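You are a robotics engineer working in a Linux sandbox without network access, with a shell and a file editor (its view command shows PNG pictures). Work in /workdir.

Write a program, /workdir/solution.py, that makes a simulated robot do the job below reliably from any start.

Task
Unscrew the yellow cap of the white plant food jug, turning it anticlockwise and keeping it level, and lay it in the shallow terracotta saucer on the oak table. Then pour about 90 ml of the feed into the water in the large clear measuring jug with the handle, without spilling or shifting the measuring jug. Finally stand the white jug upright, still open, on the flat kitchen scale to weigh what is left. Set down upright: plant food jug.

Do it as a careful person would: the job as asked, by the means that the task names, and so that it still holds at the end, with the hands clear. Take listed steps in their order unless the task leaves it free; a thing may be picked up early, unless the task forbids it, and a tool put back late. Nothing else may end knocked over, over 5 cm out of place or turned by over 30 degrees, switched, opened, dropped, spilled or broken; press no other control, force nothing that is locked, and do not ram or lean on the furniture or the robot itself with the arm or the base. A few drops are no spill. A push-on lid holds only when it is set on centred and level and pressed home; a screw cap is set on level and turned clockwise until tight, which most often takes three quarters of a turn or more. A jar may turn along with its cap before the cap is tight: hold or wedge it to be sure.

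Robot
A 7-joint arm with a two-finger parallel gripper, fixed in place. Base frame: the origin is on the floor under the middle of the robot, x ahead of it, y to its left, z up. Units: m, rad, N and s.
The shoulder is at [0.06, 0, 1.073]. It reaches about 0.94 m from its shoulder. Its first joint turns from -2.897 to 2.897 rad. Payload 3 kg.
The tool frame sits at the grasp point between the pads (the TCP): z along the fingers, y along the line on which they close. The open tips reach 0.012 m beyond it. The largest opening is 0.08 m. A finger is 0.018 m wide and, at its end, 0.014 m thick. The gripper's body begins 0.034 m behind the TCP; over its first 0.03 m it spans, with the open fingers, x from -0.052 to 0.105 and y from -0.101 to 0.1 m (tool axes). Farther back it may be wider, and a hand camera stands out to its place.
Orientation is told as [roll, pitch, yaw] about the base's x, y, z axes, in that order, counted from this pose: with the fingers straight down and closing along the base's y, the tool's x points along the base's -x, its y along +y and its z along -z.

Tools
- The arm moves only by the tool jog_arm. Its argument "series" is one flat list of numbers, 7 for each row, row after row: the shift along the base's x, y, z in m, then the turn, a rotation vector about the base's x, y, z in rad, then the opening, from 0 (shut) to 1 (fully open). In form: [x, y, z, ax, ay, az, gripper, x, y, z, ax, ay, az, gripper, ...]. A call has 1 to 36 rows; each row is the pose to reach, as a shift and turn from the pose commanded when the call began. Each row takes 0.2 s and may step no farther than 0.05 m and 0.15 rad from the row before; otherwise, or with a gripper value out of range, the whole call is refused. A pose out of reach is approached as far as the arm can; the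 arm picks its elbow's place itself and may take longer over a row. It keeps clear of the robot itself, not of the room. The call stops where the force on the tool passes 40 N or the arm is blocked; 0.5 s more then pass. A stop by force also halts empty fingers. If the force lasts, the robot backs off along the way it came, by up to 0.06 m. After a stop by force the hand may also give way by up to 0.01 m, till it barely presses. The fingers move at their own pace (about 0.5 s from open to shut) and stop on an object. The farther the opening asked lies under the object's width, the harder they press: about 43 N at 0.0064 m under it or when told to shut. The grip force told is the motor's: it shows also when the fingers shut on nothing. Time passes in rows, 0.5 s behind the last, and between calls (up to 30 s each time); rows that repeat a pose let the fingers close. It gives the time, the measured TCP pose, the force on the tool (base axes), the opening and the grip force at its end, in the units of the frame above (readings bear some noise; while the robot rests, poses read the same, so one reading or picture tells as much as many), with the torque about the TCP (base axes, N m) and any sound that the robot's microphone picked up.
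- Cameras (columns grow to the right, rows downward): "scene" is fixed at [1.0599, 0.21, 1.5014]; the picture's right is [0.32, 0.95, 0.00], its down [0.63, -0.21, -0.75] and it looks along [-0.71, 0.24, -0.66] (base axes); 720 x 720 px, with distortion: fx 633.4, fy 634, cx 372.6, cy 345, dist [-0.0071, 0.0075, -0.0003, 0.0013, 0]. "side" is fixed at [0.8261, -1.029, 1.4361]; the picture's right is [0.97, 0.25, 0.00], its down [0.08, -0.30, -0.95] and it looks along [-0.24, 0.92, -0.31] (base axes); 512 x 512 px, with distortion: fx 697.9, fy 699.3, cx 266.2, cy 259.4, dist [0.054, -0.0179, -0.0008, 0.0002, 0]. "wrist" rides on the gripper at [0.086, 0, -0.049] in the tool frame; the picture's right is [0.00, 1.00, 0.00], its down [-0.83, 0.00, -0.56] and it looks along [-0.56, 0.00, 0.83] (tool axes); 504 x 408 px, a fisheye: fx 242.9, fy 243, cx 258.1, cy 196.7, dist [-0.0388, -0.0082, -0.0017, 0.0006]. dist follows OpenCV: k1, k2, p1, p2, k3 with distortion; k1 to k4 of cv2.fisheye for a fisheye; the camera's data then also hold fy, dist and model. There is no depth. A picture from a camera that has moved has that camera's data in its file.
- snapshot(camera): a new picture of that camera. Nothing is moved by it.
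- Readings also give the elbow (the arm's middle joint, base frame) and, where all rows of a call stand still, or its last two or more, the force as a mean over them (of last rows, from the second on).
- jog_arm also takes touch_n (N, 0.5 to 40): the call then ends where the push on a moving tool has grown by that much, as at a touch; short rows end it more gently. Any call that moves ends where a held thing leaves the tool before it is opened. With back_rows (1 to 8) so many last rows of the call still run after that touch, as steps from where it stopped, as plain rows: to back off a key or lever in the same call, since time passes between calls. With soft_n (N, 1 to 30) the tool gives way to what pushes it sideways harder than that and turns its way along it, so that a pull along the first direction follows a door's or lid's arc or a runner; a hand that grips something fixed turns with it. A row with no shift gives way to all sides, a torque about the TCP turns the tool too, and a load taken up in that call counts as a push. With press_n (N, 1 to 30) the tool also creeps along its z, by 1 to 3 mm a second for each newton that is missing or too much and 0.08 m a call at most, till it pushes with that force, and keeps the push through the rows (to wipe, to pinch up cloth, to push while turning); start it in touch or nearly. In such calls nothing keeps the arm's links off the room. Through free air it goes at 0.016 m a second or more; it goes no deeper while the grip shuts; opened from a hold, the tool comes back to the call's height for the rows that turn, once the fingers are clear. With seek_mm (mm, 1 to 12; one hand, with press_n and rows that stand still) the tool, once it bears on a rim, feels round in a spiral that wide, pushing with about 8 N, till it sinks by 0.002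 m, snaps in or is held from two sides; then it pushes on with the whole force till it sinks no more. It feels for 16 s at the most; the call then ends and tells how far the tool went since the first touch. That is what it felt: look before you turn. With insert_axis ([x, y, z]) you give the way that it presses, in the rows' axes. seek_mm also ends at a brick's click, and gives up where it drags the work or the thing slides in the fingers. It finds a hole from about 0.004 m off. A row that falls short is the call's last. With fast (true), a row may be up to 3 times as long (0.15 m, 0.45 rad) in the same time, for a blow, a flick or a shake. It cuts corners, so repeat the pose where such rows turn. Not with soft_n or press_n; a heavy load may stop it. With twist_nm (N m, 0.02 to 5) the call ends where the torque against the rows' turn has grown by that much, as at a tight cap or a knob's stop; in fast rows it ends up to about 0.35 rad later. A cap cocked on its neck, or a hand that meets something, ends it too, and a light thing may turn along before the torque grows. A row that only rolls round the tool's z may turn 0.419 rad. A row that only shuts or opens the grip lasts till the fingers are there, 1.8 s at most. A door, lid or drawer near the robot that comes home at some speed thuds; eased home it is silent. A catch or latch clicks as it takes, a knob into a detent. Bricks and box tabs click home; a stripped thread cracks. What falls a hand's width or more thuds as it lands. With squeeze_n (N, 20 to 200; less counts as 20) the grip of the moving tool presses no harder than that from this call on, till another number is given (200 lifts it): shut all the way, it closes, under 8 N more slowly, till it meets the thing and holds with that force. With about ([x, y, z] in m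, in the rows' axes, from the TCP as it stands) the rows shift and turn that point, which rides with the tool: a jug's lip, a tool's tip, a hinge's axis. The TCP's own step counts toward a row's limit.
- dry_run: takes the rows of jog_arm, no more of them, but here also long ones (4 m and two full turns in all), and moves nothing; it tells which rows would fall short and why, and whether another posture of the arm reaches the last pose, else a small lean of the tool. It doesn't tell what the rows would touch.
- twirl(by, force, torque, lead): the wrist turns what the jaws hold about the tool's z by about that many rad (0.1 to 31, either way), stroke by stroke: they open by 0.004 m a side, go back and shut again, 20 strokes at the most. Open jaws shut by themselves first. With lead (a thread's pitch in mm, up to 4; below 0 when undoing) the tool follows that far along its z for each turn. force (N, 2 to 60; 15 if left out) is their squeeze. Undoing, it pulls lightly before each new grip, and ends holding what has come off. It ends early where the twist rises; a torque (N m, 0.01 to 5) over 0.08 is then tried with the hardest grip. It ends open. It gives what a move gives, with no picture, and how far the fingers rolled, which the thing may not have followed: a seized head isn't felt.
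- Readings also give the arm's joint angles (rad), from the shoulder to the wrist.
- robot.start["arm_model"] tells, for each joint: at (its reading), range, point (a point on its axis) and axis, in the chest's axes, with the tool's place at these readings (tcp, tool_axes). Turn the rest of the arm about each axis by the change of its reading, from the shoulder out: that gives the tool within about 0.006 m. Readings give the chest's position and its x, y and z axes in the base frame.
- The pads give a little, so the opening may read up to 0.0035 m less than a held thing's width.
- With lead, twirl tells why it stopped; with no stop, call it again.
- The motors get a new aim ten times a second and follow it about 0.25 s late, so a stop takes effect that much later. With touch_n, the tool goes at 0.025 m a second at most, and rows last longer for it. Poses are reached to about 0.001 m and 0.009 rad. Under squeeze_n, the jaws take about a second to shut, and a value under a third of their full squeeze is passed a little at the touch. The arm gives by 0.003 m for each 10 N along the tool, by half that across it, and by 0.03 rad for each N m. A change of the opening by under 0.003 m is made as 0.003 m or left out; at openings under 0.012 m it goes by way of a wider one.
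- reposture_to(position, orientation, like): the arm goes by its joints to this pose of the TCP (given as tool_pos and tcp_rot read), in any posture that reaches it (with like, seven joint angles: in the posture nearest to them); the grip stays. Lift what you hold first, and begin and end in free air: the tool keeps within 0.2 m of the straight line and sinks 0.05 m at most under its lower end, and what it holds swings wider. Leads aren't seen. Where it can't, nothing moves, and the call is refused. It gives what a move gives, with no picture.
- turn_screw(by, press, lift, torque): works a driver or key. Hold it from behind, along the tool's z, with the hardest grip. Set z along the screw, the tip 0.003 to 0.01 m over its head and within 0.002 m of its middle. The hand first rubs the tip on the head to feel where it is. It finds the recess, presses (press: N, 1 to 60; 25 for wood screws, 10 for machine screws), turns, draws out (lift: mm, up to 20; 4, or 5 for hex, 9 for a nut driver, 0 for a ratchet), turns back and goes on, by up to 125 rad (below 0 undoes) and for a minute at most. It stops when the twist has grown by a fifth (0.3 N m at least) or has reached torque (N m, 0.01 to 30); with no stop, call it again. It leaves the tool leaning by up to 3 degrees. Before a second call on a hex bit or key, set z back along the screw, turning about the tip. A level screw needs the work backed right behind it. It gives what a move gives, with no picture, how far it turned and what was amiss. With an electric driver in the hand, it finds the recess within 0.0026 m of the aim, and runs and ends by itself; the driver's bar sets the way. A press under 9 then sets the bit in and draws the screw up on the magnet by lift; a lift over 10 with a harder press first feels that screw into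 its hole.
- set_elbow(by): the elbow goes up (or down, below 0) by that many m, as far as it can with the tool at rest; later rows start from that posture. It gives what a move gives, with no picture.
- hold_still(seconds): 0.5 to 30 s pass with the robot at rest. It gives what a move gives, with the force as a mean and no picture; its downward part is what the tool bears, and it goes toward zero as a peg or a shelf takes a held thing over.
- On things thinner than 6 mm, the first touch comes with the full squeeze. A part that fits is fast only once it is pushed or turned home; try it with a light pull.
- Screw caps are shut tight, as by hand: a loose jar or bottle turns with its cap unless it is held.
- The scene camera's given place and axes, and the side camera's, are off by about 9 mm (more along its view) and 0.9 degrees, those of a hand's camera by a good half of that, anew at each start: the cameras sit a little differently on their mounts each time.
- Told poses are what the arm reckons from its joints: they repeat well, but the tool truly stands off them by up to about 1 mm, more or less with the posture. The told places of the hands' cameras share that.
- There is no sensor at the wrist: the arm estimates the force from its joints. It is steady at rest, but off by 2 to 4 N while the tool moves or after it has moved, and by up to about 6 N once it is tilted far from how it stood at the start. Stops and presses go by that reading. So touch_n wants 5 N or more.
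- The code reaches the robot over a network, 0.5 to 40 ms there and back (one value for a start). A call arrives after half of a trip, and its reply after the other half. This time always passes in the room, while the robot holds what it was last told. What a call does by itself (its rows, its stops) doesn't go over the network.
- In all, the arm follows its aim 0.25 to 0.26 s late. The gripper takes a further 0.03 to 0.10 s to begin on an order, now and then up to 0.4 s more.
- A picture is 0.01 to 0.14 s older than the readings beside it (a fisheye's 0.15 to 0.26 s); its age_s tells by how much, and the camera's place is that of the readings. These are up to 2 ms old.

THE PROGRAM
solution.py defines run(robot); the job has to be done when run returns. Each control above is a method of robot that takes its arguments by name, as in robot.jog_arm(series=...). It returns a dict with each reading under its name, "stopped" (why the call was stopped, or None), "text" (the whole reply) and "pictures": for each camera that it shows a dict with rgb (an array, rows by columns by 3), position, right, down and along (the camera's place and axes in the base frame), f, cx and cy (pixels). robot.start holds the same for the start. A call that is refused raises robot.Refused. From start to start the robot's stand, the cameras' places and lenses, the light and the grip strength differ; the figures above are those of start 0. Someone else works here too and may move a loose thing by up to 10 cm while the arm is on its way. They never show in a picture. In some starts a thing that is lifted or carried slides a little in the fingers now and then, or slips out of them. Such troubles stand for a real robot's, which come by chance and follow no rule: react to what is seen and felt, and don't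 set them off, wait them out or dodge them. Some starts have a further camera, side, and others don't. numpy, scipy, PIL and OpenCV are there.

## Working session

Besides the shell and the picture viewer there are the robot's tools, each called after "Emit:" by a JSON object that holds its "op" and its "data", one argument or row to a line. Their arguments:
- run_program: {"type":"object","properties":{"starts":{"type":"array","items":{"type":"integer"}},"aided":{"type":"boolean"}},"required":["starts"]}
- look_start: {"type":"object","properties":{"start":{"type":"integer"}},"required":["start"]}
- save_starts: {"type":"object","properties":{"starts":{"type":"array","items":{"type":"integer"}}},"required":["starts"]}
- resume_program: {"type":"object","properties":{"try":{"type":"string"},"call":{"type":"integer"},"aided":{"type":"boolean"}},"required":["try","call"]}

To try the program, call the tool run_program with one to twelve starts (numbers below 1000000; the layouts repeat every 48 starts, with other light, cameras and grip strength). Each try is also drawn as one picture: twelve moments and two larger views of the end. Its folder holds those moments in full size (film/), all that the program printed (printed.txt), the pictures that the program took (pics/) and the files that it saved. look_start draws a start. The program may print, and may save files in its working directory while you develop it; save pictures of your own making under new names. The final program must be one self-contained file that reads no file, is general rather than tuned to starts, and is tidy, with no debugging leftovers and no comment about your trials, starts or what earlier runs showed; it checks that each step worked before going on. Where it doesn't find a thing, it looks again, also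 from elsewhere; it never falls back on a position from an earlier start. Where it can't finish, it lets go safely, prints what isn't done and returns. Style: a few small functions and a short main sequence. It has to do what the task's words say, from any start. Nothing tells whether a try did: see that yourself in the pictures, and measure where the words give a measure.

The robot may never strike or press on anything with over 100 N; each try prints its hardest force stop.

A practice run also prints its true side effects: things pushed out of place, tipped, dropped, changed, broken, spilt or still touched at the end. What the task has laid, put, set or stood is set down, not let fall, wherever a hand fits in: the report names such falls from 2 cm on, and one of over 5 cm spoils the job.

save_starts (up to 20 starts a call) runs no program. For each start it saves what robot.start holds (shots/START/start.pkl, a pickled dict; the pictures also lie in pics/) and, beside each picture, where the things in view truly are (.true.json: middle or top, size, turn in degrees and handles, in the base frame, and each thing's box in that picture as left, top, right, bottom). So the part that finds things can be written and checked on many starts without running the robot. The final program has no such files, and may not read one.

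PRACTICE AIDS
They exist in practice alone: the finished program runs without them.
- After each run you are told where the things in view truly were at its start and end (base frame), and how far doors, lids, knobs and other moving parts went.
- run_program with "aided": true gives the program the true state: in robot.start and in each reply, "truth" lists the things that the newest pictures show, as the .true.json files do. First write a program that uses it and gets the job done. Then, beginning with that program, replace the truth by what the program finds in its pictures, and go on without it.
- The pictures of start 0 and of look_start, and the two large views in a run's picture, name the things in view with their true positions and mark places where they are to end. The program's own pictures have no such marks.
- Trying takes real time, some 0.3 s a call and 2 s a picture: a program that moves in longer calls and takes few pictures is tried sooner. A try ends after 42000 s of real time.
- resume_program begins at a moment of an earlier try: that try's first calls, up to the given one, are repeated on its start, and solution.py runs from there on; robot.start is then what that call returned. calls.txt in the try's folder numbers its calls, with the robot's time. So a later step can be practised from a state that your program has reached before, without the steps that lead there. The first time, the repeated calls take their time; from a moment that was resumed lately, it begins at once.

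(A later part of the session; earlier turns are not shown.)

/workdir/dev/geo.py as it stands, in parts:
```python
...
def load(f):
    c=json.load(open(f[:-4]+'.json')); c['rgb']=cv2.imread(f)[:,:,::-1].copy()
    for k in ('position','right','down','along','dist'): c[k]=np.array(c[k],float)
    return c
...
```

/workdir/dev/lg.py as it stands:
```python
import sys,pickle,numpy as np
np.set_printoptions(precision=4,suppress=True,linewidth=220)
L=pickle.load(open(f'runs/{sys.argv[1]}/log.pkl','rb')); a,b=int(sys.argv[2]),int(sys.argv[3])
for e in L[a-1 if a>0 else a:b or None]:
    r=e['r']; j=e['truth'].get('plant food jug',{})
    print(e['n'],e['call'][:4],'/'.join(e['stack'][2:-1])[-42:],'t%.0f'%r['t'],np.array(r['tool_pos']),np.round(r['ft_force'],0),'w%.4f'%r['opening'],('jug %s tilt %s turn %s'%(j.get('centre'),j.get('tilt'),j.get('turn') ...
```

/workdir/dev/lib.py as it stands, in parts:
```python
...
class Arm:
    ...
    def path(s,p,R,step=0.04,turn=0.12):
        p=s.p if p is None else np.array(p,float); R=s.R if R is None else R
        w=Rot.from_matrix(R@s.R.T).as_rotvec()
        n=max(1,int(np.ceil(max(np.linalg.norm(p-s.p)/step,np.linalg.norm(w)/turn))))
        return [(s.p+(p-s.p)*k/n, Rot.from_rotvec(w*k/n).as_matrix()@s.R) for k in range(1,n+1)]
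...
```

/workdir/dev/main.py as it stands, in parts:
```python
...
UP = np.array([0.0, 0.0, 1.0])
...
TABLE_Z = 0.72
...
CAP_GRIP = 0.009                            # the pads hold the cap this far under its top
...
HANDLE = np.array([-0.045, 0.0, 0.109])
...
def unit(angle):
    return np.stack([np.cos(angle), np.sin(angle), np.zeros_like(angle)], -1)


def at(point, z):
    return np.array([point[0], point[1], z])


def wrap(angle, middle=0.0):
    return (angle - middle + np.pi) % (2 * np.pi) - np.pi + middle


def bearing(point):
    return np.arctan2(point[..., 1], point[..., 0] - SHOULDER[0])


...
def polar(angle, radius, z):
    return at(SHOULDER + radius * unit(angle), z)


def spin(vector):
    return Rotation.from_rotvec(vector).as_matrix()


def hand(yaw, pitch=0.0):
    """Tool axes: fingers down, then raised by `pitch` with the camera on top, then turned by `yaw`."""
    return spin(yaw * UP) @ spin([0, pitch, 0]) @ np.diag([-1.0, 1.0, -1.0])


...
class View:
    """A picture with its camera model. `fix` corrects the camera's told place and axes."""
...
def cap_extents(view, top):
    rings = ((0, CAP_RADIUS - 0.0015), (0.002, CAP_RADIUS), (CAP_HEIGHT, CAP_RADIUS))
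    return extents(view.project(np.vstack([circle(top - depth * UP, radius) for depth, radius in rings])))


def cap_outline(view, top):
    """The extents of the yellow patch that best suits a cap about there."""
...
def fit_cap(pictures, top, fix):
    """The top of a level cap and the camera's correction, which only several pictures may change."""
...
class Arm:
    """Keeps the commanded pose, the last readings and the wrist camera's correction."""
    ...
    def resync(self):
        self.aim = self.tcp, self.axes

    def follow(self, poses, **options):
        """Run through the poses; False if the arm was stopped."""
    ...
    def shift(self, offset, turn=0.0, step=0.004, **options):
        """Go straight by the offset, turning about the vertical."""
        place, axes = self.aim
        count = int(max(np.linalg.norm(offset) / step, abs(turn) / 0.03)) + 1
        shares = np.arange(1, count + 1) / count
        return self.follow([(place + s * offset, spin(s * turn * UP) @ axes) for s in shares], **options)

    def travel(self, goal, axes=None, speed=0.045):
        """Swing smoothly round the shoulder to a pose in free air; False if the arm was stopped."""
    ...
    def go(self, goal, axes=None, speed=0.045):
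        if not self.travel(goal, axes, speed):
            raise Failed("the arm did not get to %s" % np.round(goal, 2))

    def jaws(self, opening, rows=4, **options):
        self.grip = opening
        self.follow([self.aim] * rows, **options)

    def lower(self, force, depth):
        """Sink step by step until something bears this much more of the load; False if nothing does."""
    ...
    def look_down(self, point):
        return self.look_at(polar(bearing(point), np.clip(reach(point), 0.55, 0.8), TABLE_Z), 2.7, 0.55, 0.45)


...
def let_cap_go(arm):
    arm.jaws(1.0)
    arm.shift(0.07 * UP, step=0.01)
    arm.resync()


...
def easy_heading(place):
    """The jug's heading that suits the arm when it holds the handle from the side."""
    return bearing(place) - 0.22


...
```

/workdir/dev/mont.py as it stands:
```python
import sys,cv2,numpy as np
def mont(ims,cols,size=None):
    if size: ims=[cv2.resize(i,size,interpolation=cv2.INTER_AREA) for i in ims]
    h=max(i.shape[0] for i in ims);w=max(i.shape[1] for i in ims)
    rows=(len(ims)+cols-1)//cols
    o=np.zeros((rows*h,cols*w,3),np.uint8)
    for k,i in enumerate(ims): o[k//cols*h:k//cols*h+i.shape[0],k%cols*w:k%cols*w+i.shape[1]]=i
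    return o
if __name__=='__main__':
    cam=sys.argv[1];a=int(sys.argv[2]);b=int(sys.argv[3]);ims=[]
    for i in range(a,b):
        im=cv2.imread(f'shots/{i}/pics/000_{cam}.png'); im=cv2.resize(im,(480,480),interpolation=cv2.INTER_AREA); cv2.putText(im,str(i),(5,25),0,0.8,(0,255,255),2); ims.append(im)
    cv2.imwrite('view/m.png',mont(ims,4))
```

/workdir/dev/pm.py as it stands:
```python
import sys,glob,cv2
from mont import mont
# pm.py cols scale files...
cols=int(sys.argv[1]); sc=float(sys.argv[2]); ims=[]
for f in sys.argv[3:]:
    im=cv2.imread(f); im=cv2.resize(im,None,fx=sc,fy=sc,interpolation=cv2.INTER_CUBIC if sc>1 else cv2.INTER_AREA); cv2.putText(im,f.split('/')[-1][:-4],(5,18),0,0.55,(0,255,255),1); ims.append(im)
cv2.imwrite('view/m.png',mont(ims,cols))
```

View /workdir/view/m.png

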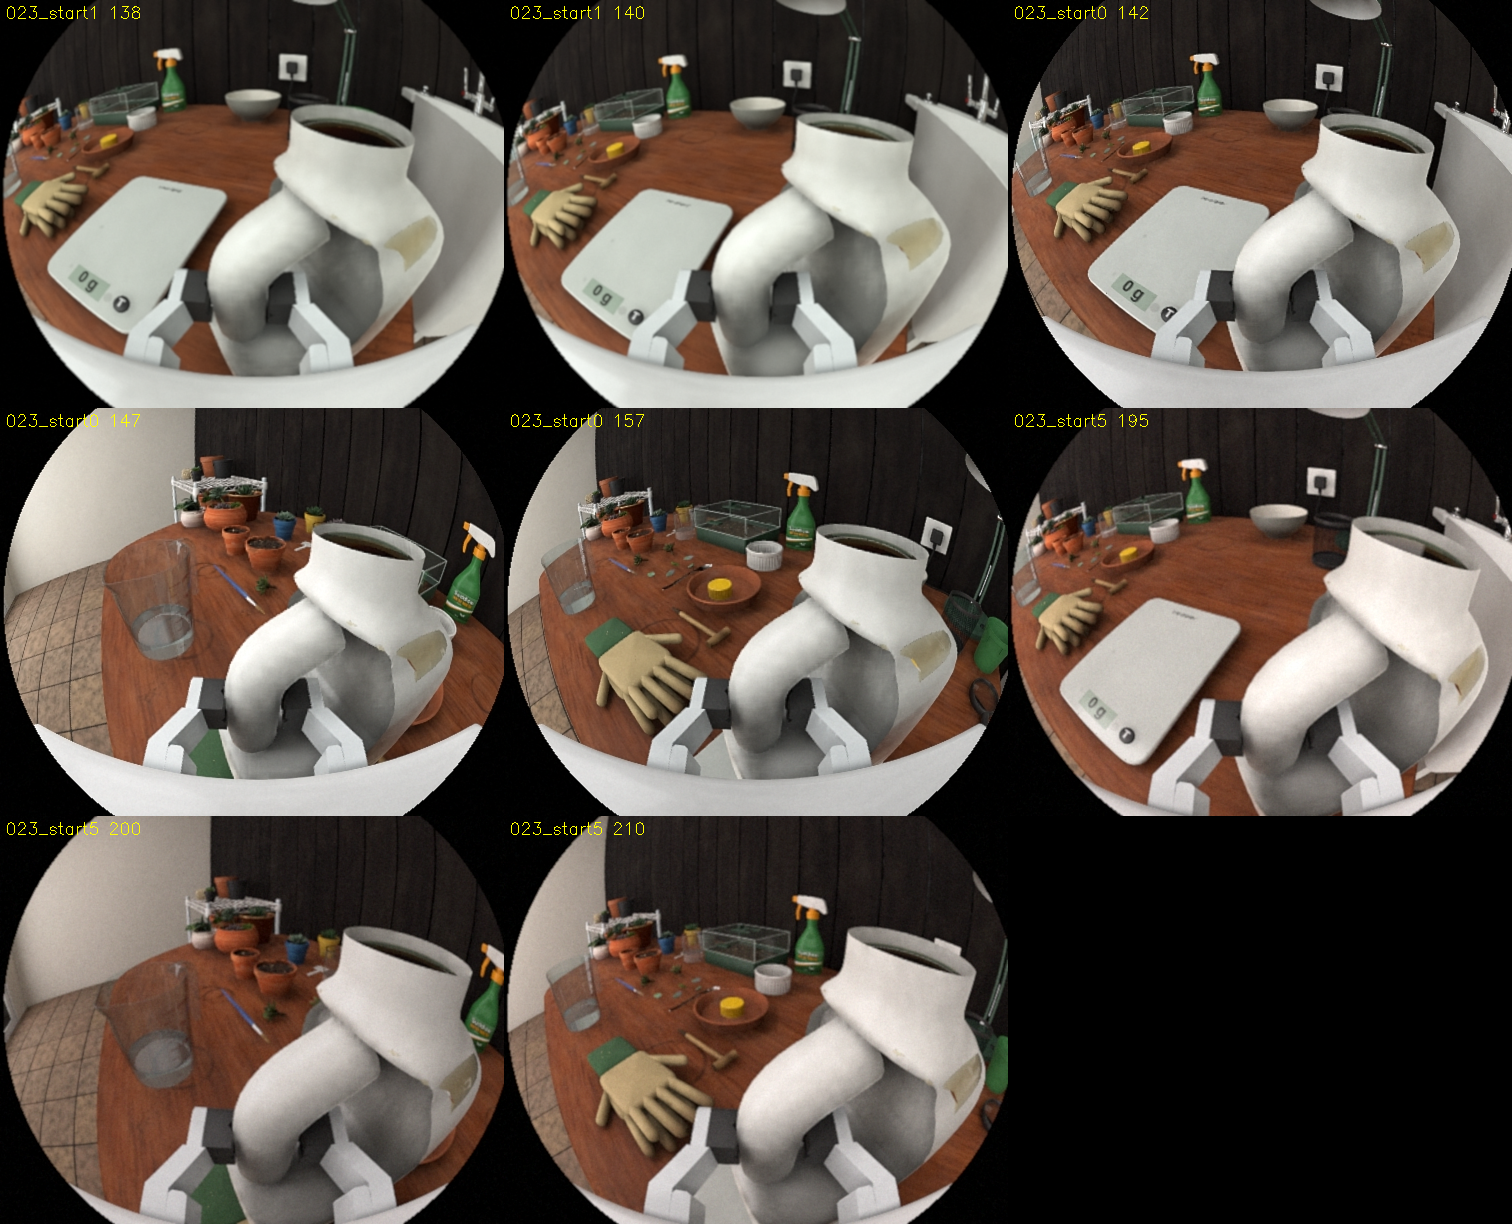

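```bash
cd /workdir; cat > dev/e20.py <<'E'

# ---- experiment: handle grips under a weak squeeze, cap on
np.set_printoptions(precision=1, suppress=True, linewidth=200)
LAY=np.array([(0.46,0.531),(0.424,0.495),(0.353,0.566),(0.424,0.566),(0.353,0.495),(0.389,0.531)])
TR={}
def tru(arm):
    r=arm.robot.snapshot(camera='wrist')
    for x in r['truth']: TR[x['name']]=x
    return TR['plant food jug']
def jugpose(arm):
    j=tru(arm); return at(j['centre'],TABLE_Z), spin(np.radians(j['yaw']+180)*UP)
def park(robot):
    arm=Arm(robot)
    j=[x for x in robot.start['truth'] if x['name']=='plant food jug']
    if not j:
        arm.look_down(polar(0.95,0.65,TABLE_Z)); j=[tru(arm)]
    J=np.array(j[0]['centre']); lay=int(np.argmin(np.linalg.norm(LAY-J[:2],axis=1)))
    top=at(J,0.942); place=at(J,TABLE_Z)+0.45*unit(np.radians(-45))-0.02*unit(np.radians(45)); heading=np.radians(135)
    turn=wrap(easy_heading(place)-heading); roll=turn-(bearing(place)-bearing(top))
    arm.go(top+0.06*UP,hand(bearing(top)-roll/2)); arm.shift(-(0.06+CAP_GRIP)*UP); arm.jaws(0.0,squeeze_n=200); arm.shift(0.02*UP)
    arm.travel(at(place,arm.tcp[2]),spin(turn*UP)@arm.axes,speed=0.025); arm.shift(-0.028*UP); arm.lower(14,0.07); let_cap_go(arm); arm.shift(0.05*UP,step=0.02)
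    return arm,lay
def trial(arm,beta,theta,h,d,roll,S):
    foot,axes=jugpose(arm)
    grip=hand(np.arctan2(axes[1,0],axes[0,0])-np.radians(90+beta)+np.radians(2*beta-50)*0,np.radians(theta))
    handle,inward=foot+axes@HANDLE,grip[:,2]; flat=at(inward,0)/np.linalg.norm(inward[:2])
    arm.grip=0.4
    if arm.tcp[2]>0.9: arm.go(handle-0.16*flat+0.13*UP,grip)
    arm.go(handle-0.08*inward,grip); arm.go(handle-0.035*inward,speed=0.02); arm.shift(handle+d*1e-3*inward-arm.tcp,step=0.003)
    f0=np.array(arm.robot.hold_still(seconds=0.5)['ft_force'])
    arm.grip=0.36
    up=(h*1e-3-HANDLE[2])*UP; R=spin(np.radians(roll)*axes[:,1]); p,a=arm.aim
    arm.follow([(p+s*up,spin(s*np.radians(roll)*np.sign(a[:,2]@axes[:,1])*a[:,2])@a) for s in (0.25,0.5,0.75,1,1)])
    arm.jaws(0.0,rows=8,squeeze_n=S); w0=arm.width; j0=tru(arm)
    arm.shift(0.03*UP,step=0.003); j1=tru(arm); w1=arm.width
    arm.shift(0.012*UP,step=0.006); arm.shift(-0.012*UP,step=0.006); r=arm.robot.hold_still(seconds=3); j2=tru(arm); w2=r['opening']
    print('b%d th%d h%d d%d r%d S%d F%.0f'%(beta,theta,h,d,roll,S,r['grasp_force']),'moved',(np.array(j0['centre'])-foot)[:2]*1e3,'w',np.array([w0,w1,w2])*1e3,'tilt',j0['tilt'],j1['tilt'],j2['tilt'],'dz %.0f'%(1e3*(j2['centre'][2]-j0['centre'][2])),'yaw %d'%(j2['yaw']-j0['yaw']))
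    arm.shift(-0.03*UP,step=0.003); arm.jaws(0.36); arm.follow([(p+(1-s)*up,spin((1-s)*np.radians(roll)*np.sign(a[:,2]@axes[:,1])*a[:,2])@a) for s in (0.25,0.5,0.75,1,1)])
    arm.jaws(0.42); arm.shift(-0.035*inward,step=0.003); arm.shift(-0.05*inward,step=0.015); arm.resync()
    return tru(arm)['tilt']<3
PLAN={0:[(25,89,109,0,0),(25,89,113,0,0),(25,89,116,0,0),(25,89,119,0,0),(25,89,109,3,0),(25,89,114,3,0)],
      1:[(25,89,109,0,0),(15,89,109,-3,0),(15,89,114,-3,0),(15,89,117,-3,0),(8,89,109,-6,0),(8,89,115,-6,0)],
      2:[(25,89,109,0,0),(35,89,109,2,0),(35,89,114,2,0),(35,89,114,5,0),(45,89,109,5,0),(45,89,114,5,0)],
      3:[(25,89,109,0,0),(25,89,114,0,10),(25,89,118,0,15),(25,89,121,0,20),(25,89,109,0,-8),(25,89,115,0,-8)],
      4:[(25,89,109,0,0),(25,78,109,0,0),(25,78,114,0,0),(25,68,109,0,0),(25,68,114,0,0),(15,75,112,0,0)],
      5:[(25,89,109,0,0),(25,89,105,0,0),(25,89,109,-4,0),(25,89,115,-4,0),(25,97,109,-2,0),(25,97,115,-2,0)]}
def run(robot):
    arm,lay=park(robot)
    for t in PLAN[lay]:
        if not trial(arm,*t,30): print('tilted'); return
E
python3 - <<'E'
import numpy as np,sys
sys.path.insert(0,'/workdir/dev')
from main import *
print(hand(-np.radians(115),np.radians(89))[:,2], hand(-np.radians(90),np.radians(89))[:,2])
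E
cat dev/main.py dev/e20.py > solution.py; python3 -c "import solution"
```

```text
[ 0.42255389  0.90616975 -0.01745241] [-2.22010786e-16  9.99847695e-01 -1.74524064e-02]
```

Emit:
{"op": "run_program", "data": {
  "starts": [0,1,2,3,4,5],
  "aided": true
}}

```text
start 0: the program crashed; ended at 192 s after 115 calls; force stops 0; side effects: plant food is still touched; picture: runs/024_start0/film.png
truly, at the start (base frame, m): plant food jug middle [0.46, 0.531, 0.845], turned -45.0 degrees; measuring jug middle [0.235, 0.743, 0.792], turned 85.0 degrees; kitchen scale pan top [0.663, 0.38, 0.738], turned -45.0 degrees; lid middle [0.46, 0.531, 0.931], turned -45.0 degrees
truly, at the end (base frame, m): plant food jug middle [0.781, 0.239, 0.813], turned 146.0 degrees; measuring jug middle [0.235, 0.743, 0.792], turned 85.0 degrees; kitchen scale pan top [0.663, 0.38, 0.738], turned -45.0 degrees; kitchen scale tare button middle [0.629, 0.268, 0.739], slid to -0.0 (shut 0.0, open 0.002); lid middle [0.781, 0.239, 0.899], turned 146.0 degrees; kitchen scale middle [0.651, 0.368, 0.729], turned -45.0 degrees; magnifying glass middle [0.976, 0.332, 0.729], turned 47.0 degrees; right work glove middle [0.477, 0.546, 0.744], turned -38.0 degrees; left work glove middle [0.443, 0.52, 0.728], turned -45.0 degrees
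truly, parts that move: kitchen scale tare button slides from 0 (shut) to 2 (open) mm: -0 at the start, -0 to -0 on the way, -0 at the end
b25 th89 h109 d0 r0 S30 F26 moved [0. 2.] w [23.6 23.8 23.8] tilt 0 5 5 dz 29 yaw 357
b25 th89 h113 d0 r0 S30 F27 moved [-1.  2.] w [24.6 25.  25. ] tilt 0 5 6 dz 30 yaw -2
b25 th89 h116 d0 r0 S30 F26 moved [1. 3.] w [25.6 25.6 25.6] tilt 1 5 5 dz 32 yaw -2
b25 th89 h119 d0 r0 S30 F26 moved [0. 2.] w [25.8 25.6 25.6] tilt 3 7 7 dz 32 yaw -4
Traceback (most recent call last):
  File "solution.py", line 783, in run
    if not trial(arm,*t,30): print('tilted'); return
           ~~~~~^^^^^^^^^^^
  File "solution.py", line 762, in trial
    arm.go(handle-0.08*inward,grip); arm.go(handle-0.035*inward,speed=0.02); arm.shift(handle+d*1e-3*inward-arm.tcp,step=0.003)
                                     ~~~~~~^^^^^^^^^^^^^^^^^^^^^^^^^^^^^^^^
  File "solution.py", line 372, in go
    raise Failed("the arm did not get to %s" % np.round(goal, 2))
<run_path>.Failed: the arm did not get to [0.7 0.2 0.8]

start 1: the program ran to its end; ended at 254 s after 153 calls; force stops 0; side effects: none; picture: runs/024_start1/film.png
truly, at the start (base frame, m): plant food jug middle [0.424, 0.495, 0.845], turned -45.0 degrees; measuring jug middle [0.199, 0.708, 0.792], turned 85.0 degrees; kitchen scale pan top [0.628, 0.345, 0.738], turned -45.0 degrees; lid middle [0.424, 0.496, 0.931], turned -45.0 degrees; right work glove middle [0.442, 0.511, 0.744], turned -38.0 degrees; left work glove middle [0.407, 0.484, 0.728], turned -45.0 degrees; kitchen scale middle [0.615, 0.332, 0.729], turned -45.0 degrees; wooden dibber middle [0.506, 0.602, 0.726], turned -45.0 degrees; kitchen scale tare button middle [0.593, 0.233, 0.739], slid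 to -0.0 (shut 0.0, open 0.002)
truly, at the end (base frame, m): plant food jug middle [0.738, 0.147, 0.813], turned 175.0 degrees; measuring jug middle [0.199, 0.708, 0.792], turned 85.0 degrees; kitchen scale pan top [0.628, 0.345, 0.738], turned -45.0 degrees; lid middle [0.738, 0.147, 0.899], turned 175.0 degrees; kitchen scale tare button middle [0.593, 0.233, 0.739], slid to -0.0 (shut 0.0, open 0.002); kitchen scale middle [0.615, 0.332, 0.729], turned -45.0 degrees
truly, parts that move: kitchen scale tare button slides from 0 (shut) to 2 (open) mm: -0 at the start, -0 to -0 on the way, -0 at the end
b25 th89 h109 d0 r0 S30 F32 moved [1. 1.] w [23.7 23.7 23.7] tilt 0 5 5 dz 30 yaw 357
b15 th89 h109 d-3 r0 S30 F31 moved [2. 3.] w [24.1 23.7 23.7] tilt 0 1 1 dz 30 yaw -1
b15 th89 h114 d-3 r0 S30 F31 moved [1. 2.] w [25.5 25.5 25.5] tilt 0 2 2 dz 31 yaw 0
b15 th89 h117 d-3 r0 S30 F30 moved [0. 3.] w [25.9 25.9 25.9] tilt 2 2 3 dz 33 yaw -2
b8 th89 h109 d-6 r0 S30 F30 moved [3. 4.] w [24.1 23.7 24.1] tilt 0 0 0 dz 31 yaw 0
b8 th89 h115 d-6 r0 S30 F32 moved [0. 5.] w [25.9 26.3 26.3] tilt 0 2 2 dz 32 yaw -1

start 2: the program crashed; ended at 122 s after 71 calls; force stops 0; side effects: plant food is still touched; picture: runs/024_start2/film.png
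truly, at the start (base frame, m): plant food jug middle [0.353, 0.566, 0.845], turned -45.0 degrees; measuring jug middle [0.128, 0.778, 0.792], turned 85.0 degrees; kitchen scale pan top [0.557, 0.416, 0.738], turned -45.0 degrees; lid middle [0.353, 0.566, 0.931], turned -45.0 degrees
truly, at the end (base frame, m): plant food jug middle [0.664, 0.313, 0.813], turned 168.0 degrees; measuring jug middle [0.128, 0.778, 0.792], turned 85.0 degrees; kitchen scale pan top [0.557, 0.416, 0.738], turned -45.0 degrees; kitchen scale tare button middle [0.522, 0.304, 0.739], slid to -0.0 (shut 0.0, open 0.002); lid middle [0.664, 0.313, 0.899], turned 168.0 degrees; kitchen scale middle [0.544, 0.403, 0.729], turned -45.0 degrees; right work glove middle [0.371, 0.582, 0.744], turned -38.0 degrees
truly, parts that move: kitchen scale tare button slides from 0 (shut) to 2 (open) mm: -0 at the start, -0 to -0 on the way, -0 at the end
b25 th89 h109 d0 r0 S30 F29 moved [-1.  0.] w [23.7 23.7 23.7] tilt 0 4 4 dz 28 yaw -3
b35 th89 h109 d2 r0 S30 F30 moved [1. 2.] w [23.7 23.7 23.7] tilt 0 10 10 dz 26 yaw -6
Traceback (most recent call last):
  File "solution.py", line 783, in run
    if not trial(arm,*t,30): print('tilted'); return
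           ~~~~~^^^^^^^^^^^
  File "solution.py", line 762, in trial
    arm.go(handle-0.08*inward,grip); arm.go(handle-0.035*inward,speed=0.02); arm.shift(handle+d*1e-3*inward-arm.tcp,step=0.003)
                                     ~~~~~~^^^^^^^^^^^^^^^^^^^^^^^^^^^^^^^^
  File "solution.py", line 372, in go
    raise Failed("the arm did not get to %s" % np.round(goal, 2))
<run_path>.Failed: the arm did not get to [0.6 0.2 0.8]

start 3: the program ran to its end; ended at 259 s after 152 calls; force stops 0; side effects: none; picture: runs/024_start3/film.png
truly, at the start (base frame, m): plant food jug middle [0.424, 0.566, 0.845], turned -45.0 degrees; measuring jug middle [0.199, 0.778, 0.792], turned 85.0 degrees; kitchen scale pan top [0.628, 0.416, 0.738], turned -45.0 degrees; lid middle [0.424, 0.566, 0.931], turned -45.0 degrees; kitchen scale tare button middle [0.593, 0.303, 0.739], slid to -0.0 (shut 0.0, open 0.002); right work glove middle [0.442, 0.582, 0.744], turned -38.0 degrees; left work glove middle [0.407, 0.555, 0.728], turned -45.0 degrees
truly, at the end (base frame, m): plant food jug middle [0.725, 0.188, 0.813], turned 160.0 degrees; measuring jug middle [0.199, 0.778, 0.792], turned 85.0 degrees; kitchen scale pan top [0.628, 0.416, 0.738], turned -45.0 degrees; lid middle [0.725, 0.188, 0.899], turned 161.0 degrees; kitchen scale tare button middle [0.593, 0.303, 0.739], slid to -0.0 (shut 0.0, open 0.002); kitchen scale middle [0.615, 0.403, 0.729], turned -45.0 degrees
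truly, parts that move: kitchen scale tare button slides from 0 (shut) to 2 (open) mm: -0 at the start, -0 to -0 on the way, -0 at the end
b25 th89 h109 d0 r0 S30 F26 moved [0. 1.] w [23.7 23.9 23.9] tilt 0 5 5 dz 29 yaw -3
b25 th89 h114 d0 r10 S30 F24 moved [1. 2.] w [26.  25.1 25.1] tilt 0 6 7 dz 25 yaw 1
b25 th89 h118 d0 r15 S30 F24 moved [-1.  2.] w [26.5 25.3 25.3] tilt 3 13 13 dz 23 yaw -359
b25 th89 h121 d0 r20 S30 F22 moved [-1.  0.] w [25.8 25.1 25.1] tilt 8 18 17 dz 21 yaw 0
b25 th89 h109 d0 r-8 S30 F23 moved [0. 3.] w [26.2 26.2 26.2] tilt 0 7 7 dz 31 yaw 354
b25 th89 h115 d0 r-8 S30 F26 moved [-1.  1.] w [27.8 27.6 27.6] tilt 2 7 7 dz 33 yaw -6

start 4: the program crashed; ended at 51 s after 27 calls; force stops 1, the hardest at 50 N; side effects: plant food/cap is still touched; picture: runs/024_start4/film.png
truly, at the start (base frame, m): plant food jug middle [0.353, 0.495, 0.845], turned -45.0 degrees; measuring jug middle [0.128, 0.708, 0.792], turned 85.0 degrees; kitchen scale pan top [0.557, 0.345, 0.738], turned -45.0 degrees; lid middle [0.353, 0.496, 0.931], turned -45.0 degrees
truly, at the end (base frame, m): plant food jug middle [0.565, 0.045, 0.812], turned 94.0 degrees; measuring jug middle [0.128, 0.708, 0.792], turned 85.0 degrees; kitchen scale pan top [0.557, 0.345, 0.738], turned -45.0 degrees; lid middle [0.562, 0.035, 0.898], turned 94.0 degrees; kitchen scale tare button middle [0.522, 0.233, 0.739], slid to -0.0 (shut 0.0, open 0.002); kitchen scale middle [0.544, 0.333, 0.729], turned -45.0 degrees
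truly, parts that move: kitchen scale tare button slides from 0 (shut) to 2 (open) mm: -0 at the start, -0 to -0 on the way, -0 at the end
Traceback (most recent call last):
  File "solution.py", line 783, in run
    if not trial(arm,*t,30): print('tilted'); return
           ~~~~~^^^^^^^^^^^
  File "solution.py", line 762, in trial
    arm.go(handle-0.08*inward,grip); arm.go(handle-0.035*inward,speed=0.02); arm.shift(handle+d*1e-3*inward-arm.tcp,step=0.003)
    ~~~~~~^^^^^^^^^^^^^^^^^^^^^^^^^
  File "solution.py", line 372, in go
    raise Failed("the arm did not get to %s" % np.round(goal, 2))
<run_path>.Failed: the arm did not get to [0.6 0.1 0.8]

start 5: the program crashed; ended at 206 s after 117 calls; force stops 0; side effects: none; picture: runs/024_start5/film.png
truly, at the start (base frame, m): plant food jug middle [0.389, 0.531, 0.845], turned -45.0 degrees; measuring jug middle [0.164, 0.743, 0.792], turned 85.0 degrees; kitchen scale pan top [0.593, 0.38, 0.738], turned -45.0 degrees; lid middle [0.389, 0.531, 0.931], turned -45.0 degrees
truly, at the end (base frame, m): plant food jug middle [0.697, 0.268, 0.813], turned 157.0 degrees; measuring jug middle [0.164, 0.743, 0.792], turned 85.0 degrees; kitchen scale pan top [0.593, 0.38, 0.738], turned -45.0 degrees; kitchen scale tare button middle [0.558, 0.268, 0.739], slid to -0.0 (shut 0.0, open 0.002); lid middle [0.697, 0.268, 0.899], turned 157.0 degrees; kitchen scale middle [0.58, 0.368, 0.729], turned -45.0 degrees; magnifying glass middle [0.905, 0.332, 0.729], turned 47.0 degrees; right work glove middle [0.406, 0.546, 0.744], turned -38.0 degrees; left work glove middle [0.372, 0.52, 0.728], turned -45.0 degrees
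truly, parts that move: kitchen scale tare button slides from 0 (shut) to 2 (open) mm: -0 at the start, -0 to -0 on the way, -0 at the end
b25 th89 h109 d0 r0 S30 F29 moved [-1.  0.] w [23.7 23.7 23.7] tilt 0 4 4 dz 29 yaw 358
b25 th89 h105 d0 r0 S30 F31 moved [0. 1.] w [23.7 24.  24. ] tilt 0 5 5 dz 24 yaw -3
b25 th89 h109 d-4 r0 S30 F29 moved [-2.  0.] w [23.7 23.7 23.7] tilt 0 4 5 dz 29 yaw -3
b25 th89 h115 d-4 r0 S30 F31 moved [-2.  1.] w [25.3 25.6 25.6] tilt 0 8 8 dz 29 yaw -1
Traceback (most recent call last):
  File "solution.py", line 783, in run
    if not trial(arm,*t,30): print('tilted'); return
           ~~~~~^^^^^^^^^^^
  File "solution.py", line 762, in trial
    arm.go(handle-0.08*inward,grip); arm.go(handle-0.035*inward,speed=0.02); arm.shift(handle+d*1e-3*inward-arm.tcp,step=0.003)
                                     ~~~~~~^^^^^^^^^^^^^^^^^^^^^^^^^^^^^^^^
  File "solution.py", line 372, in go
    raise Failed("the arm did not get to %s" % np.round(goal, 2))
<run_path>.Failed: the arm did not get to [0.6 0.2 0.8]
```

```bash
cd /workdir; cat runs/024_start4/calls.txt | head -30; python3 dev/lg.py 023_start5 20 135 | grep -v "look_at\|lower/shift" | cut -c1-170
```

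```text
1 5.0 s jog_arm
2 9.1 s jog_arm
3 10.6 s jog_arm
4 12.5 s jog_arm
5 20.2 s jog_arm
6 22.9 s jog_arm
7 25.8 s jog_arm
8 26.5 s jog_arm
9 27.2 s jog_arm
10 28.0 s jog_arm
11 28.7 s jog_arm
12 29.4 s jog_arm
13 30.1 s jog_arm
14 30.8 s jog_arm
15 31.6 s jog_arm
16 32.3 s jog_arm
17 33.0 s jog_arm
18 33.7 s jog_arm
19 34.5 s jog_arm
20 35.2 s jog_arm
21 35.9 s jog_arm
22 39.0 s jog_arm
23 41.2 s jog_arm
24 42.3 s jog_arm
25 42.3 s snapshot
26 49.8 s jog_arm
27 51.4 s jog_arm
23 jog_ loosen_and_park/reach_round_cap/go/travel t53 [0.3894 0.5314 1.0038] [ 2. -0. -1.] w0.0800  
24 snap loosen_and_park/reach_round_cap t53 [0.3894 0.5314 1.0038] [ 2. -0. -1.] w0.0800 jug [0.389, 0.531, 0.845] tilt 0 turn None 
25 jog_ loosen_and_park/reach_round_cap/shift t54 [0.3903 0.5298 0.9739] [ 3. -2. -2.] w0.0800  
26 jog_ loosen_and_park/reach_round_cap/shift t57 [0.3901 0.5297 0.9348] [ 3. -0. -2.] w0.0800  
27 jog_ loosen_and_park/jaws t58 [0.3901 0.5297 0.9348] [ 3. -0. -2.] w0.0474  
28 jog_ loosen_and_park/loosen_cap/jaws t61 [0.3904 0.5326 0.9348] [-1. -2. 30.] w0.0474  real 7
29 jog_ loosen_and_park/loosen_cap/shift t62 [0.3904 0.5327 0.9348] [-1. -2. 32.] w0.0474  
30 jog_ loosen_and_park/loosen_cap/shift t69 [0.3922 0.5322 0.935 ] [ 2. -2. 29.] w0.0474  real 13
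31 jog_ loosen_and_park/loosen_cap/jaws t72 [0.3917 0.5299 0.9349] [ 3. -1.  2.] w0.0474  real 7
32 snap loosen_and_park/loosen_cap t72 [0.3917 0.5299 0.9349] [ 3. -1.  2.] w0.0474 jug [0.39, 0.531, 0.845] tilt 0 turn None 
33 jog_ loosen_and_park/carry_by_cap/shift t74 [0.39   0.5302 0.9523] [  1.  -2. -18.] w0.0474  
34 snap loosen_and_park/carry_by_cap/cap_slide t74 [0.39   0.5302 0.9523] [  1.  -2. -18.] w0.0474 jug [0.388, 0.53, 0.863] tilt 0 turn None 
47 jog_ osen_and_park/carry_by_cap/let_cap_go/jaws t85 [0.3908 0.5292 0.9356] [ 2. -1. -1.] w0.0800  
48 jog_ sen_and_park/carry_by_cap/let_cap_go/shift t88 [0.3903 0.5296 0.9991] [ 3. -0. -2.] w0.0800  
49 jog_ loosen_and_park/let_cap_go/jaws t89 [0.3903 0.5296 0.9992] [ 3. -0. -2.] w0.0800  
50 jog_ loosen_and_park/let_cap_go/shift t91 [0.3909 0.5297 1.0693] [ 1.  0. -1.] w0.0800  
65 jog_ loosen_and_park/reach_round_cap/go/travel t121 [0.3893 0.5303 1.0031] [ 1. -1.  0.] w0.0800  real 6
66 snap loosen_and_park/reach_round_cap t121 [0.3893 0.5303 1.0031] [ 1. -1.  0.] w0.0800 jug [0.389, 0.53, 0.845] tilt 0 turn None 
67 jog_ loosen_and_park/reach_round_cap/shift t122 [0.3905 0.5307 0.9725] [ 3. -1. -1.] w0.0800  
68 jog_ loosen_and_park/reach_round_cap/shift t125 [0.3908 0.531  0.9349] [ 1.  0. -5.] w0.0800  
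69 jog_ loosen_and_park/jaws t126 [0.3907 0.5307 0.9349] [ 1. -0. -3.] w0.0474  
70 jog_ loosen_and_park/carry_by_cap/shift t128 [0.3906 0.5307 0.9541] [  2.  -0. -21.] w0.0474  
71 snap loosen_and_park/carry_by_cap/cap_slide t128 [0.3906 0.5307 0.9541] [  2.  -0. -21.] w0.0474 jug [0.389, 0.531, 0.864] tilt 0 turn None 
85 jog_ osen_and_park/carry_by_cap/let_cap_go/jaws t141 [0.3902 0.5299 0.9354] [ 1. -1. -1.] w0.0800  
86 jog_ sen_and_park/carry_by_cap/let_cap_go/shift t143 [0.3905 0.5307 0.9986] [ 0.  1. -1.] w0.0800  
87 jog_ loosen_and_park/let_cap_go/jaws t144 [0.3905 0.5308 0.9984] [ 0.  2. -2.] w0.0800  
88 jog_ loosen_and_park/let_cap_go/shift t146 [0.3908 0.5308 1.0687] [ 1.  0. -2.] w0.0800  
103 jog_ loosen_and_park/reach_round_cap/go/travel t176 [0.3889 0.5314 1.0031] [ 1. -1. -1.] w0.0800  real 7
104 snap loosen_and_park/reach_round_cap t176 [0.3889 0.5314 1.0031] [ 1. -1. -1.] w0.0800 jug [0.389, 0.531, 0.845] tilt 0 turn None 
105 jog_ loosen_and_park/reach_round_cap/shift t178 [0.3905 0.5321 0.9727] [ 1. -1. -1.] w0.0800  
106 jog_ loosen_and_park/reach_round_cap/shift t180 [0.3911 0.5319 0.9347] [ 2.  1. -2.] w0.0800  
107 jog_ loosen_and_park/jaws t182 [0.3909 0.5318 0.9348] [ 2.  0. -1.] w0.0474  
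108 jog_ loosen_and_park/carry_by_cap/shift t183 [0.391  0.5322 0.9548] [  2.   0. -18.] w0.0474  
109 snap loosen_and_park/carry_by_cap/cap_slide t183 [0.391  0.5322 0.9548] [  2.   0. -18.] w0.0474 jug [0.389, 0.532, 0.865] tilt 0 turn None 
110 jog_ loosen_and_park/carry_by_cap/travel t192 [0.6804 0.2592 0.9556] [  3.  -1. -20.] w0.0474  real 17
111 jog_ loosen_and_park/carry_by_cap/travel t195 [0.7136 0.1886 0.9554] [ -0.  -1. -18.] w0.0474  real 7
112 jog_ loosen_and_park/carry_by_cap/shift t197 [0.7137 0.1891 0.9235] [  2.  -2. -20.] w0.0474  
125 jog_ osen_and_park/carry_by_cap/let_cap_go/jaws t210 [0.7137 0.189  0.9046] [ 4. -1. -2.] w0.0800  real 5
126 jog_ sen_and_park/carry_by_cap/let_cap_go/shift t212 [0.7136 0.189  0.9698] [ 1. -2. -2.] w0.0800  
127 jog_ unscrew_cap/reach_round_cap/go/travel t215 [0.7138 0.1889 0.9702] [ 2. -2. -2.] w0.0800  
128 snap unscrew_cap/reach_round_cap t215 [0.7138 0.1889 0.9702] [ 2. -2. -2.] w0.0800 jug [0.714, 0.191, 0.813] tilt 0 turn None 
129 jog_ unscrew_cap/reach_round_cap/shift t216 [0.7139 0.1895 0.941 ] [ 3. -2. -2.] w0.0800  
130 jog_ unscrew_cap/reach_round_cap/shift t219 [0.7143 0.189  0.9021] [ 2.  0. -2.] w0.0800  
131 twir  t243 [0.7146 0.1905 0.9103] [ 1.  0. -1.] w0.0474  real 41
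132 jog_ unscrew_cap/jaws t245 [0.7146 0.1905 0.9103] [ 2.  0. -1.] w0.0474  
133 jog_ unscrew_cap/shift t246 [0.7145 0.1905 0.9179] [ 2. -0. -2.] w0.0474  
134 jog_ unscrew_cap/shift t248 [0.7145 0.1901 0.9407] [ 2. -1. -2.] w0.0474  
135 snap unscrew_cap/cap_slide t248 [0.7145 0.1901 0.9407] [ 2. -1. -2.] w0.0474 jug [0.714, 0.191, 0.813] tilt 0 turn None 
```

View /workdir/runs/024_start4/film.png

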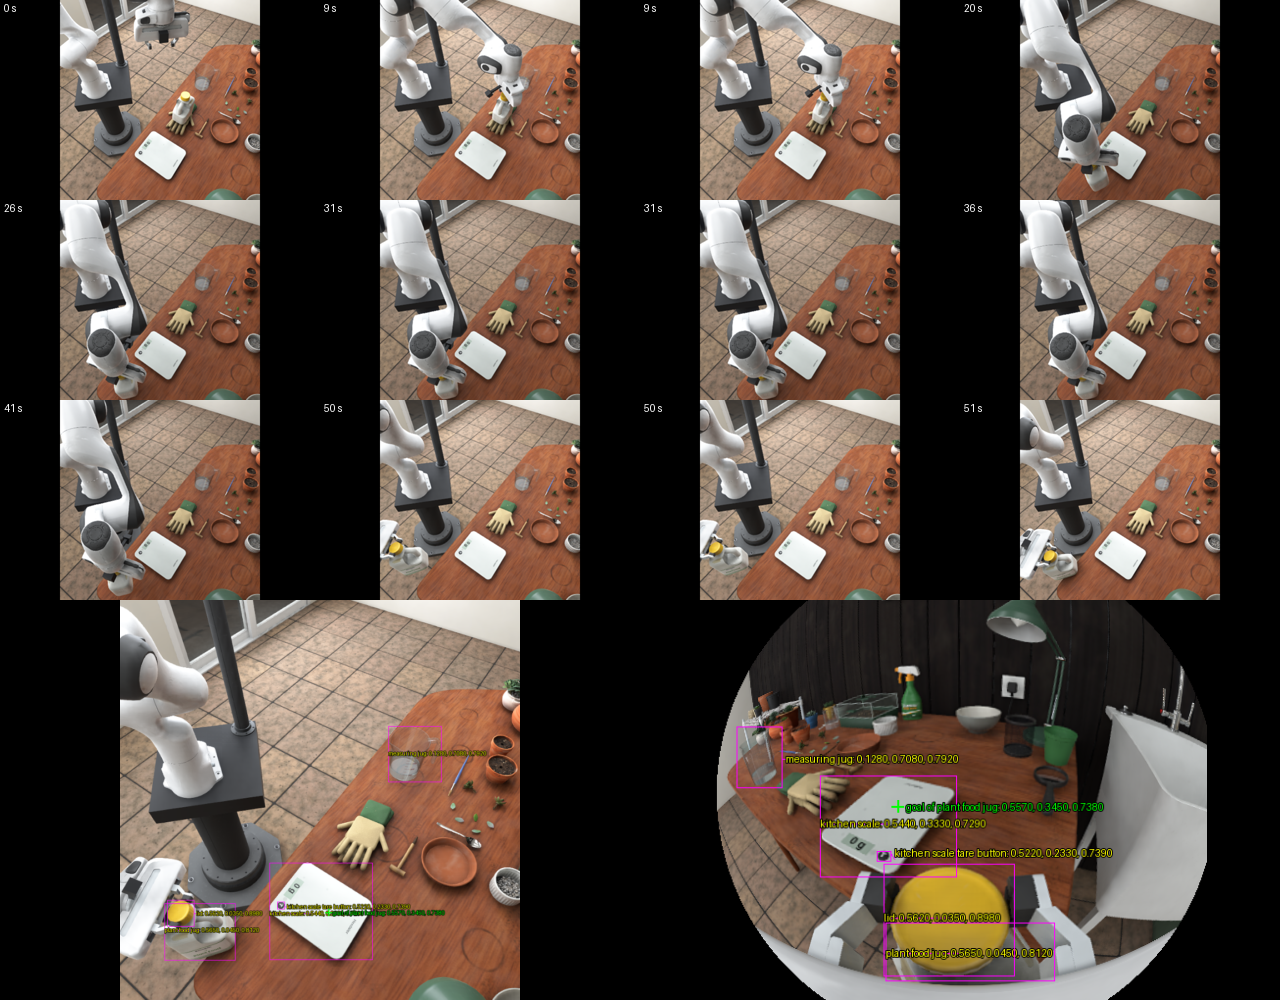

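```bash
cd /workdir; ls runs/024_start4/pics runs/024_start4/film; cat > dev/t6.py <<'E'
from main import *; import pickle,glob
np.set_printoptions(precision=1,suppress=True,linewidth=200)
for f in sorted(glob.glob('runs/023_*/log.pkl')):
    L=pickle.load(open(f,'rb'))
    for e in L:
        if 'cap_slide' in e['stack'] and e['pic']:
            tcp=np.array(e['r']['tool_pos']); top=tcp+CAP_GRIP*UP; v=View(e['pic'],e['fix']); o=cap_outline(v,top)
            t=fit_cap([e['pic']],top,e['fix'])[0]
            print(f[5:15],e['n'],None if t is None else (t-top)*1e3,'true',(np.array(e['truth']['lid']['centre'])+[0,0,0.011]-top)*1e3, None if o is None else o-cap_extents(v,top))
E
PYTHONPATH=$PYTHONPATH:dev python3 dev/t6.py;  PYTHONPATH=$PYTHONPATH:dev python3 dev/pm.py 3 0.9 runs/024_start4/pics/*wrist.png $(ls runs/024_start4/film/* | tail -7 | head -5)
```

```text
runs/024_start4/film:
00_0s.png
01_9s.png
02_9s.png
03_20s.png
04_26s.png
05_31s.png
06_31s.png
07_36s.png
08_41s.png
09_50s.png
10_50s.png
11_51s.png

runs/024_start4/pics:
000_scene.json
000_scene.png
000_side.json
000_side.png
000_wrist.json
000_wrist.png
031_wrist.json
031_wrist.png
023_start0 34 [-2.8  0.8  1.4] true [-2.   1.   0.6] [ 4.4  2.7 -0.4  2.1  2.5  4.4  3.5  0.5 -3.4 -3.8 -6.3 -7.3 -7.9 -6.6 -4.2  2.7]
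023_start0 62 None true [ 0.6 -0.3 -0.7] [ -1.5  -2.3  -6.3 -14.7 -23.6  -8.8  -3.3  -2.9  -5.5  -2.2  -2.5  -2.8  -1.3  -1.5  -0.3   0.3]
023_start1 34 [-2.2  2.8  0.6] true [-1.7  0.8  0. ] [-2.  -2.7 -0.2  3.   2.1  4.   4.6  3.2  1.7 -0.4 -2.9 -4.9 -7.6 -8.3 -7.6 -3.3]
023_start1 80 None true [ 0.4 -0.3 -1.6] [ -9.2  -6.1  -5.9 -10.9 -24.5  -7.6   0.7   2.8   0.1   0.7  -3.   -6.8  -8.4 -11.2 -10.6  -8.8]
023_start2 34 [-1.9  1.4  2.8] true [-3.   0.7 -0.1] [  2.8   1.8   1.2   4.    4.4   8.    7.1   4.3  -0.5  -1.7  -5.   -8.1 -10.5  -9.6  -6.8  -0.1]
023_start2 80 None true [ 0.  -0.3  1.3] [  1.2   9.1  11.6   6.5  -9.9  -1.1   6.    6.1   2.5  -1.   -9.3 -14.8 -15.9 -14.9  -9.3  -3.3]
023_start3 34 [-2.1  1.   0.6] true [-1.8  0.3 -0.4] [ 2.9  0.8 -1.1  0.2  0.9  3.6  3.1  0.5 -1.1 -2.4 -3.8 -5.1 -6.3 -5.6 -4.1  0.8]
023_start3 80 None true [-0.1 -0.5  0.2] [ -1.6   0.4  -1.   -8.  -24.8 -16.1  -8.9  -3.1   0.2  -0.6  -3.   -4.2  -2.6  -3.8  -2.7  -1.7]
023_start4 34 [-2.5  2.7  0.5] true [-2.1  0.9 -0.5] [-1.4 -1.7 -2.6 -3.4  0.   3.9  4.8  3.   0.7 -0.5 -3.  -5.1 -7.8 -8.9 -8.1 -3.5]
023_start4 80 None true [ 0.3 -0.3 -1.3] [ -6.3  -0.9   1.3  -2.3 -15.6  -8.1   1.1   4.8   6.2   1.8  -4.1  -9.3 -12.7 -13.8 -11.9  -8.5]
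023_start5 34 None true [-2.   0.8 -1.3] [ 0.7  0.3 -1.7 -2.4 -0.8  3.6  4.5  1.9  1.6  0.6 -3.  -5.5 -8.1 -8.6 -6.6 -2.5]
023_start5 71 None true [-1.6  0.3 -1.1] [-1.4 -2.7 -4.8 -6.5 -5.   1.5  2.9  1.4  2.2  2.2  1.  -0.9 -3.7 -5.4 -5.2 -2.8]
023_start5 109 [-1.6  1.9 -0.4] true [-2.   0.8 -0.8] [-1.  -2.2 -4.4 -4.4 -2.8  1.3  2.3  1.1  2.9  0.1 -0.3 -2.2 -4.7 -6.1 -5.7 -2.4]
023_start5 135 None true [-0.5  0.9  0.3] [-11.   -9.4  -9.7 -13.6 -26.8 -10.9  -3.5   0.2   1.9   2.6   0.9  -2.6  -5.2  -7.3  -7.1  -6. ]
```

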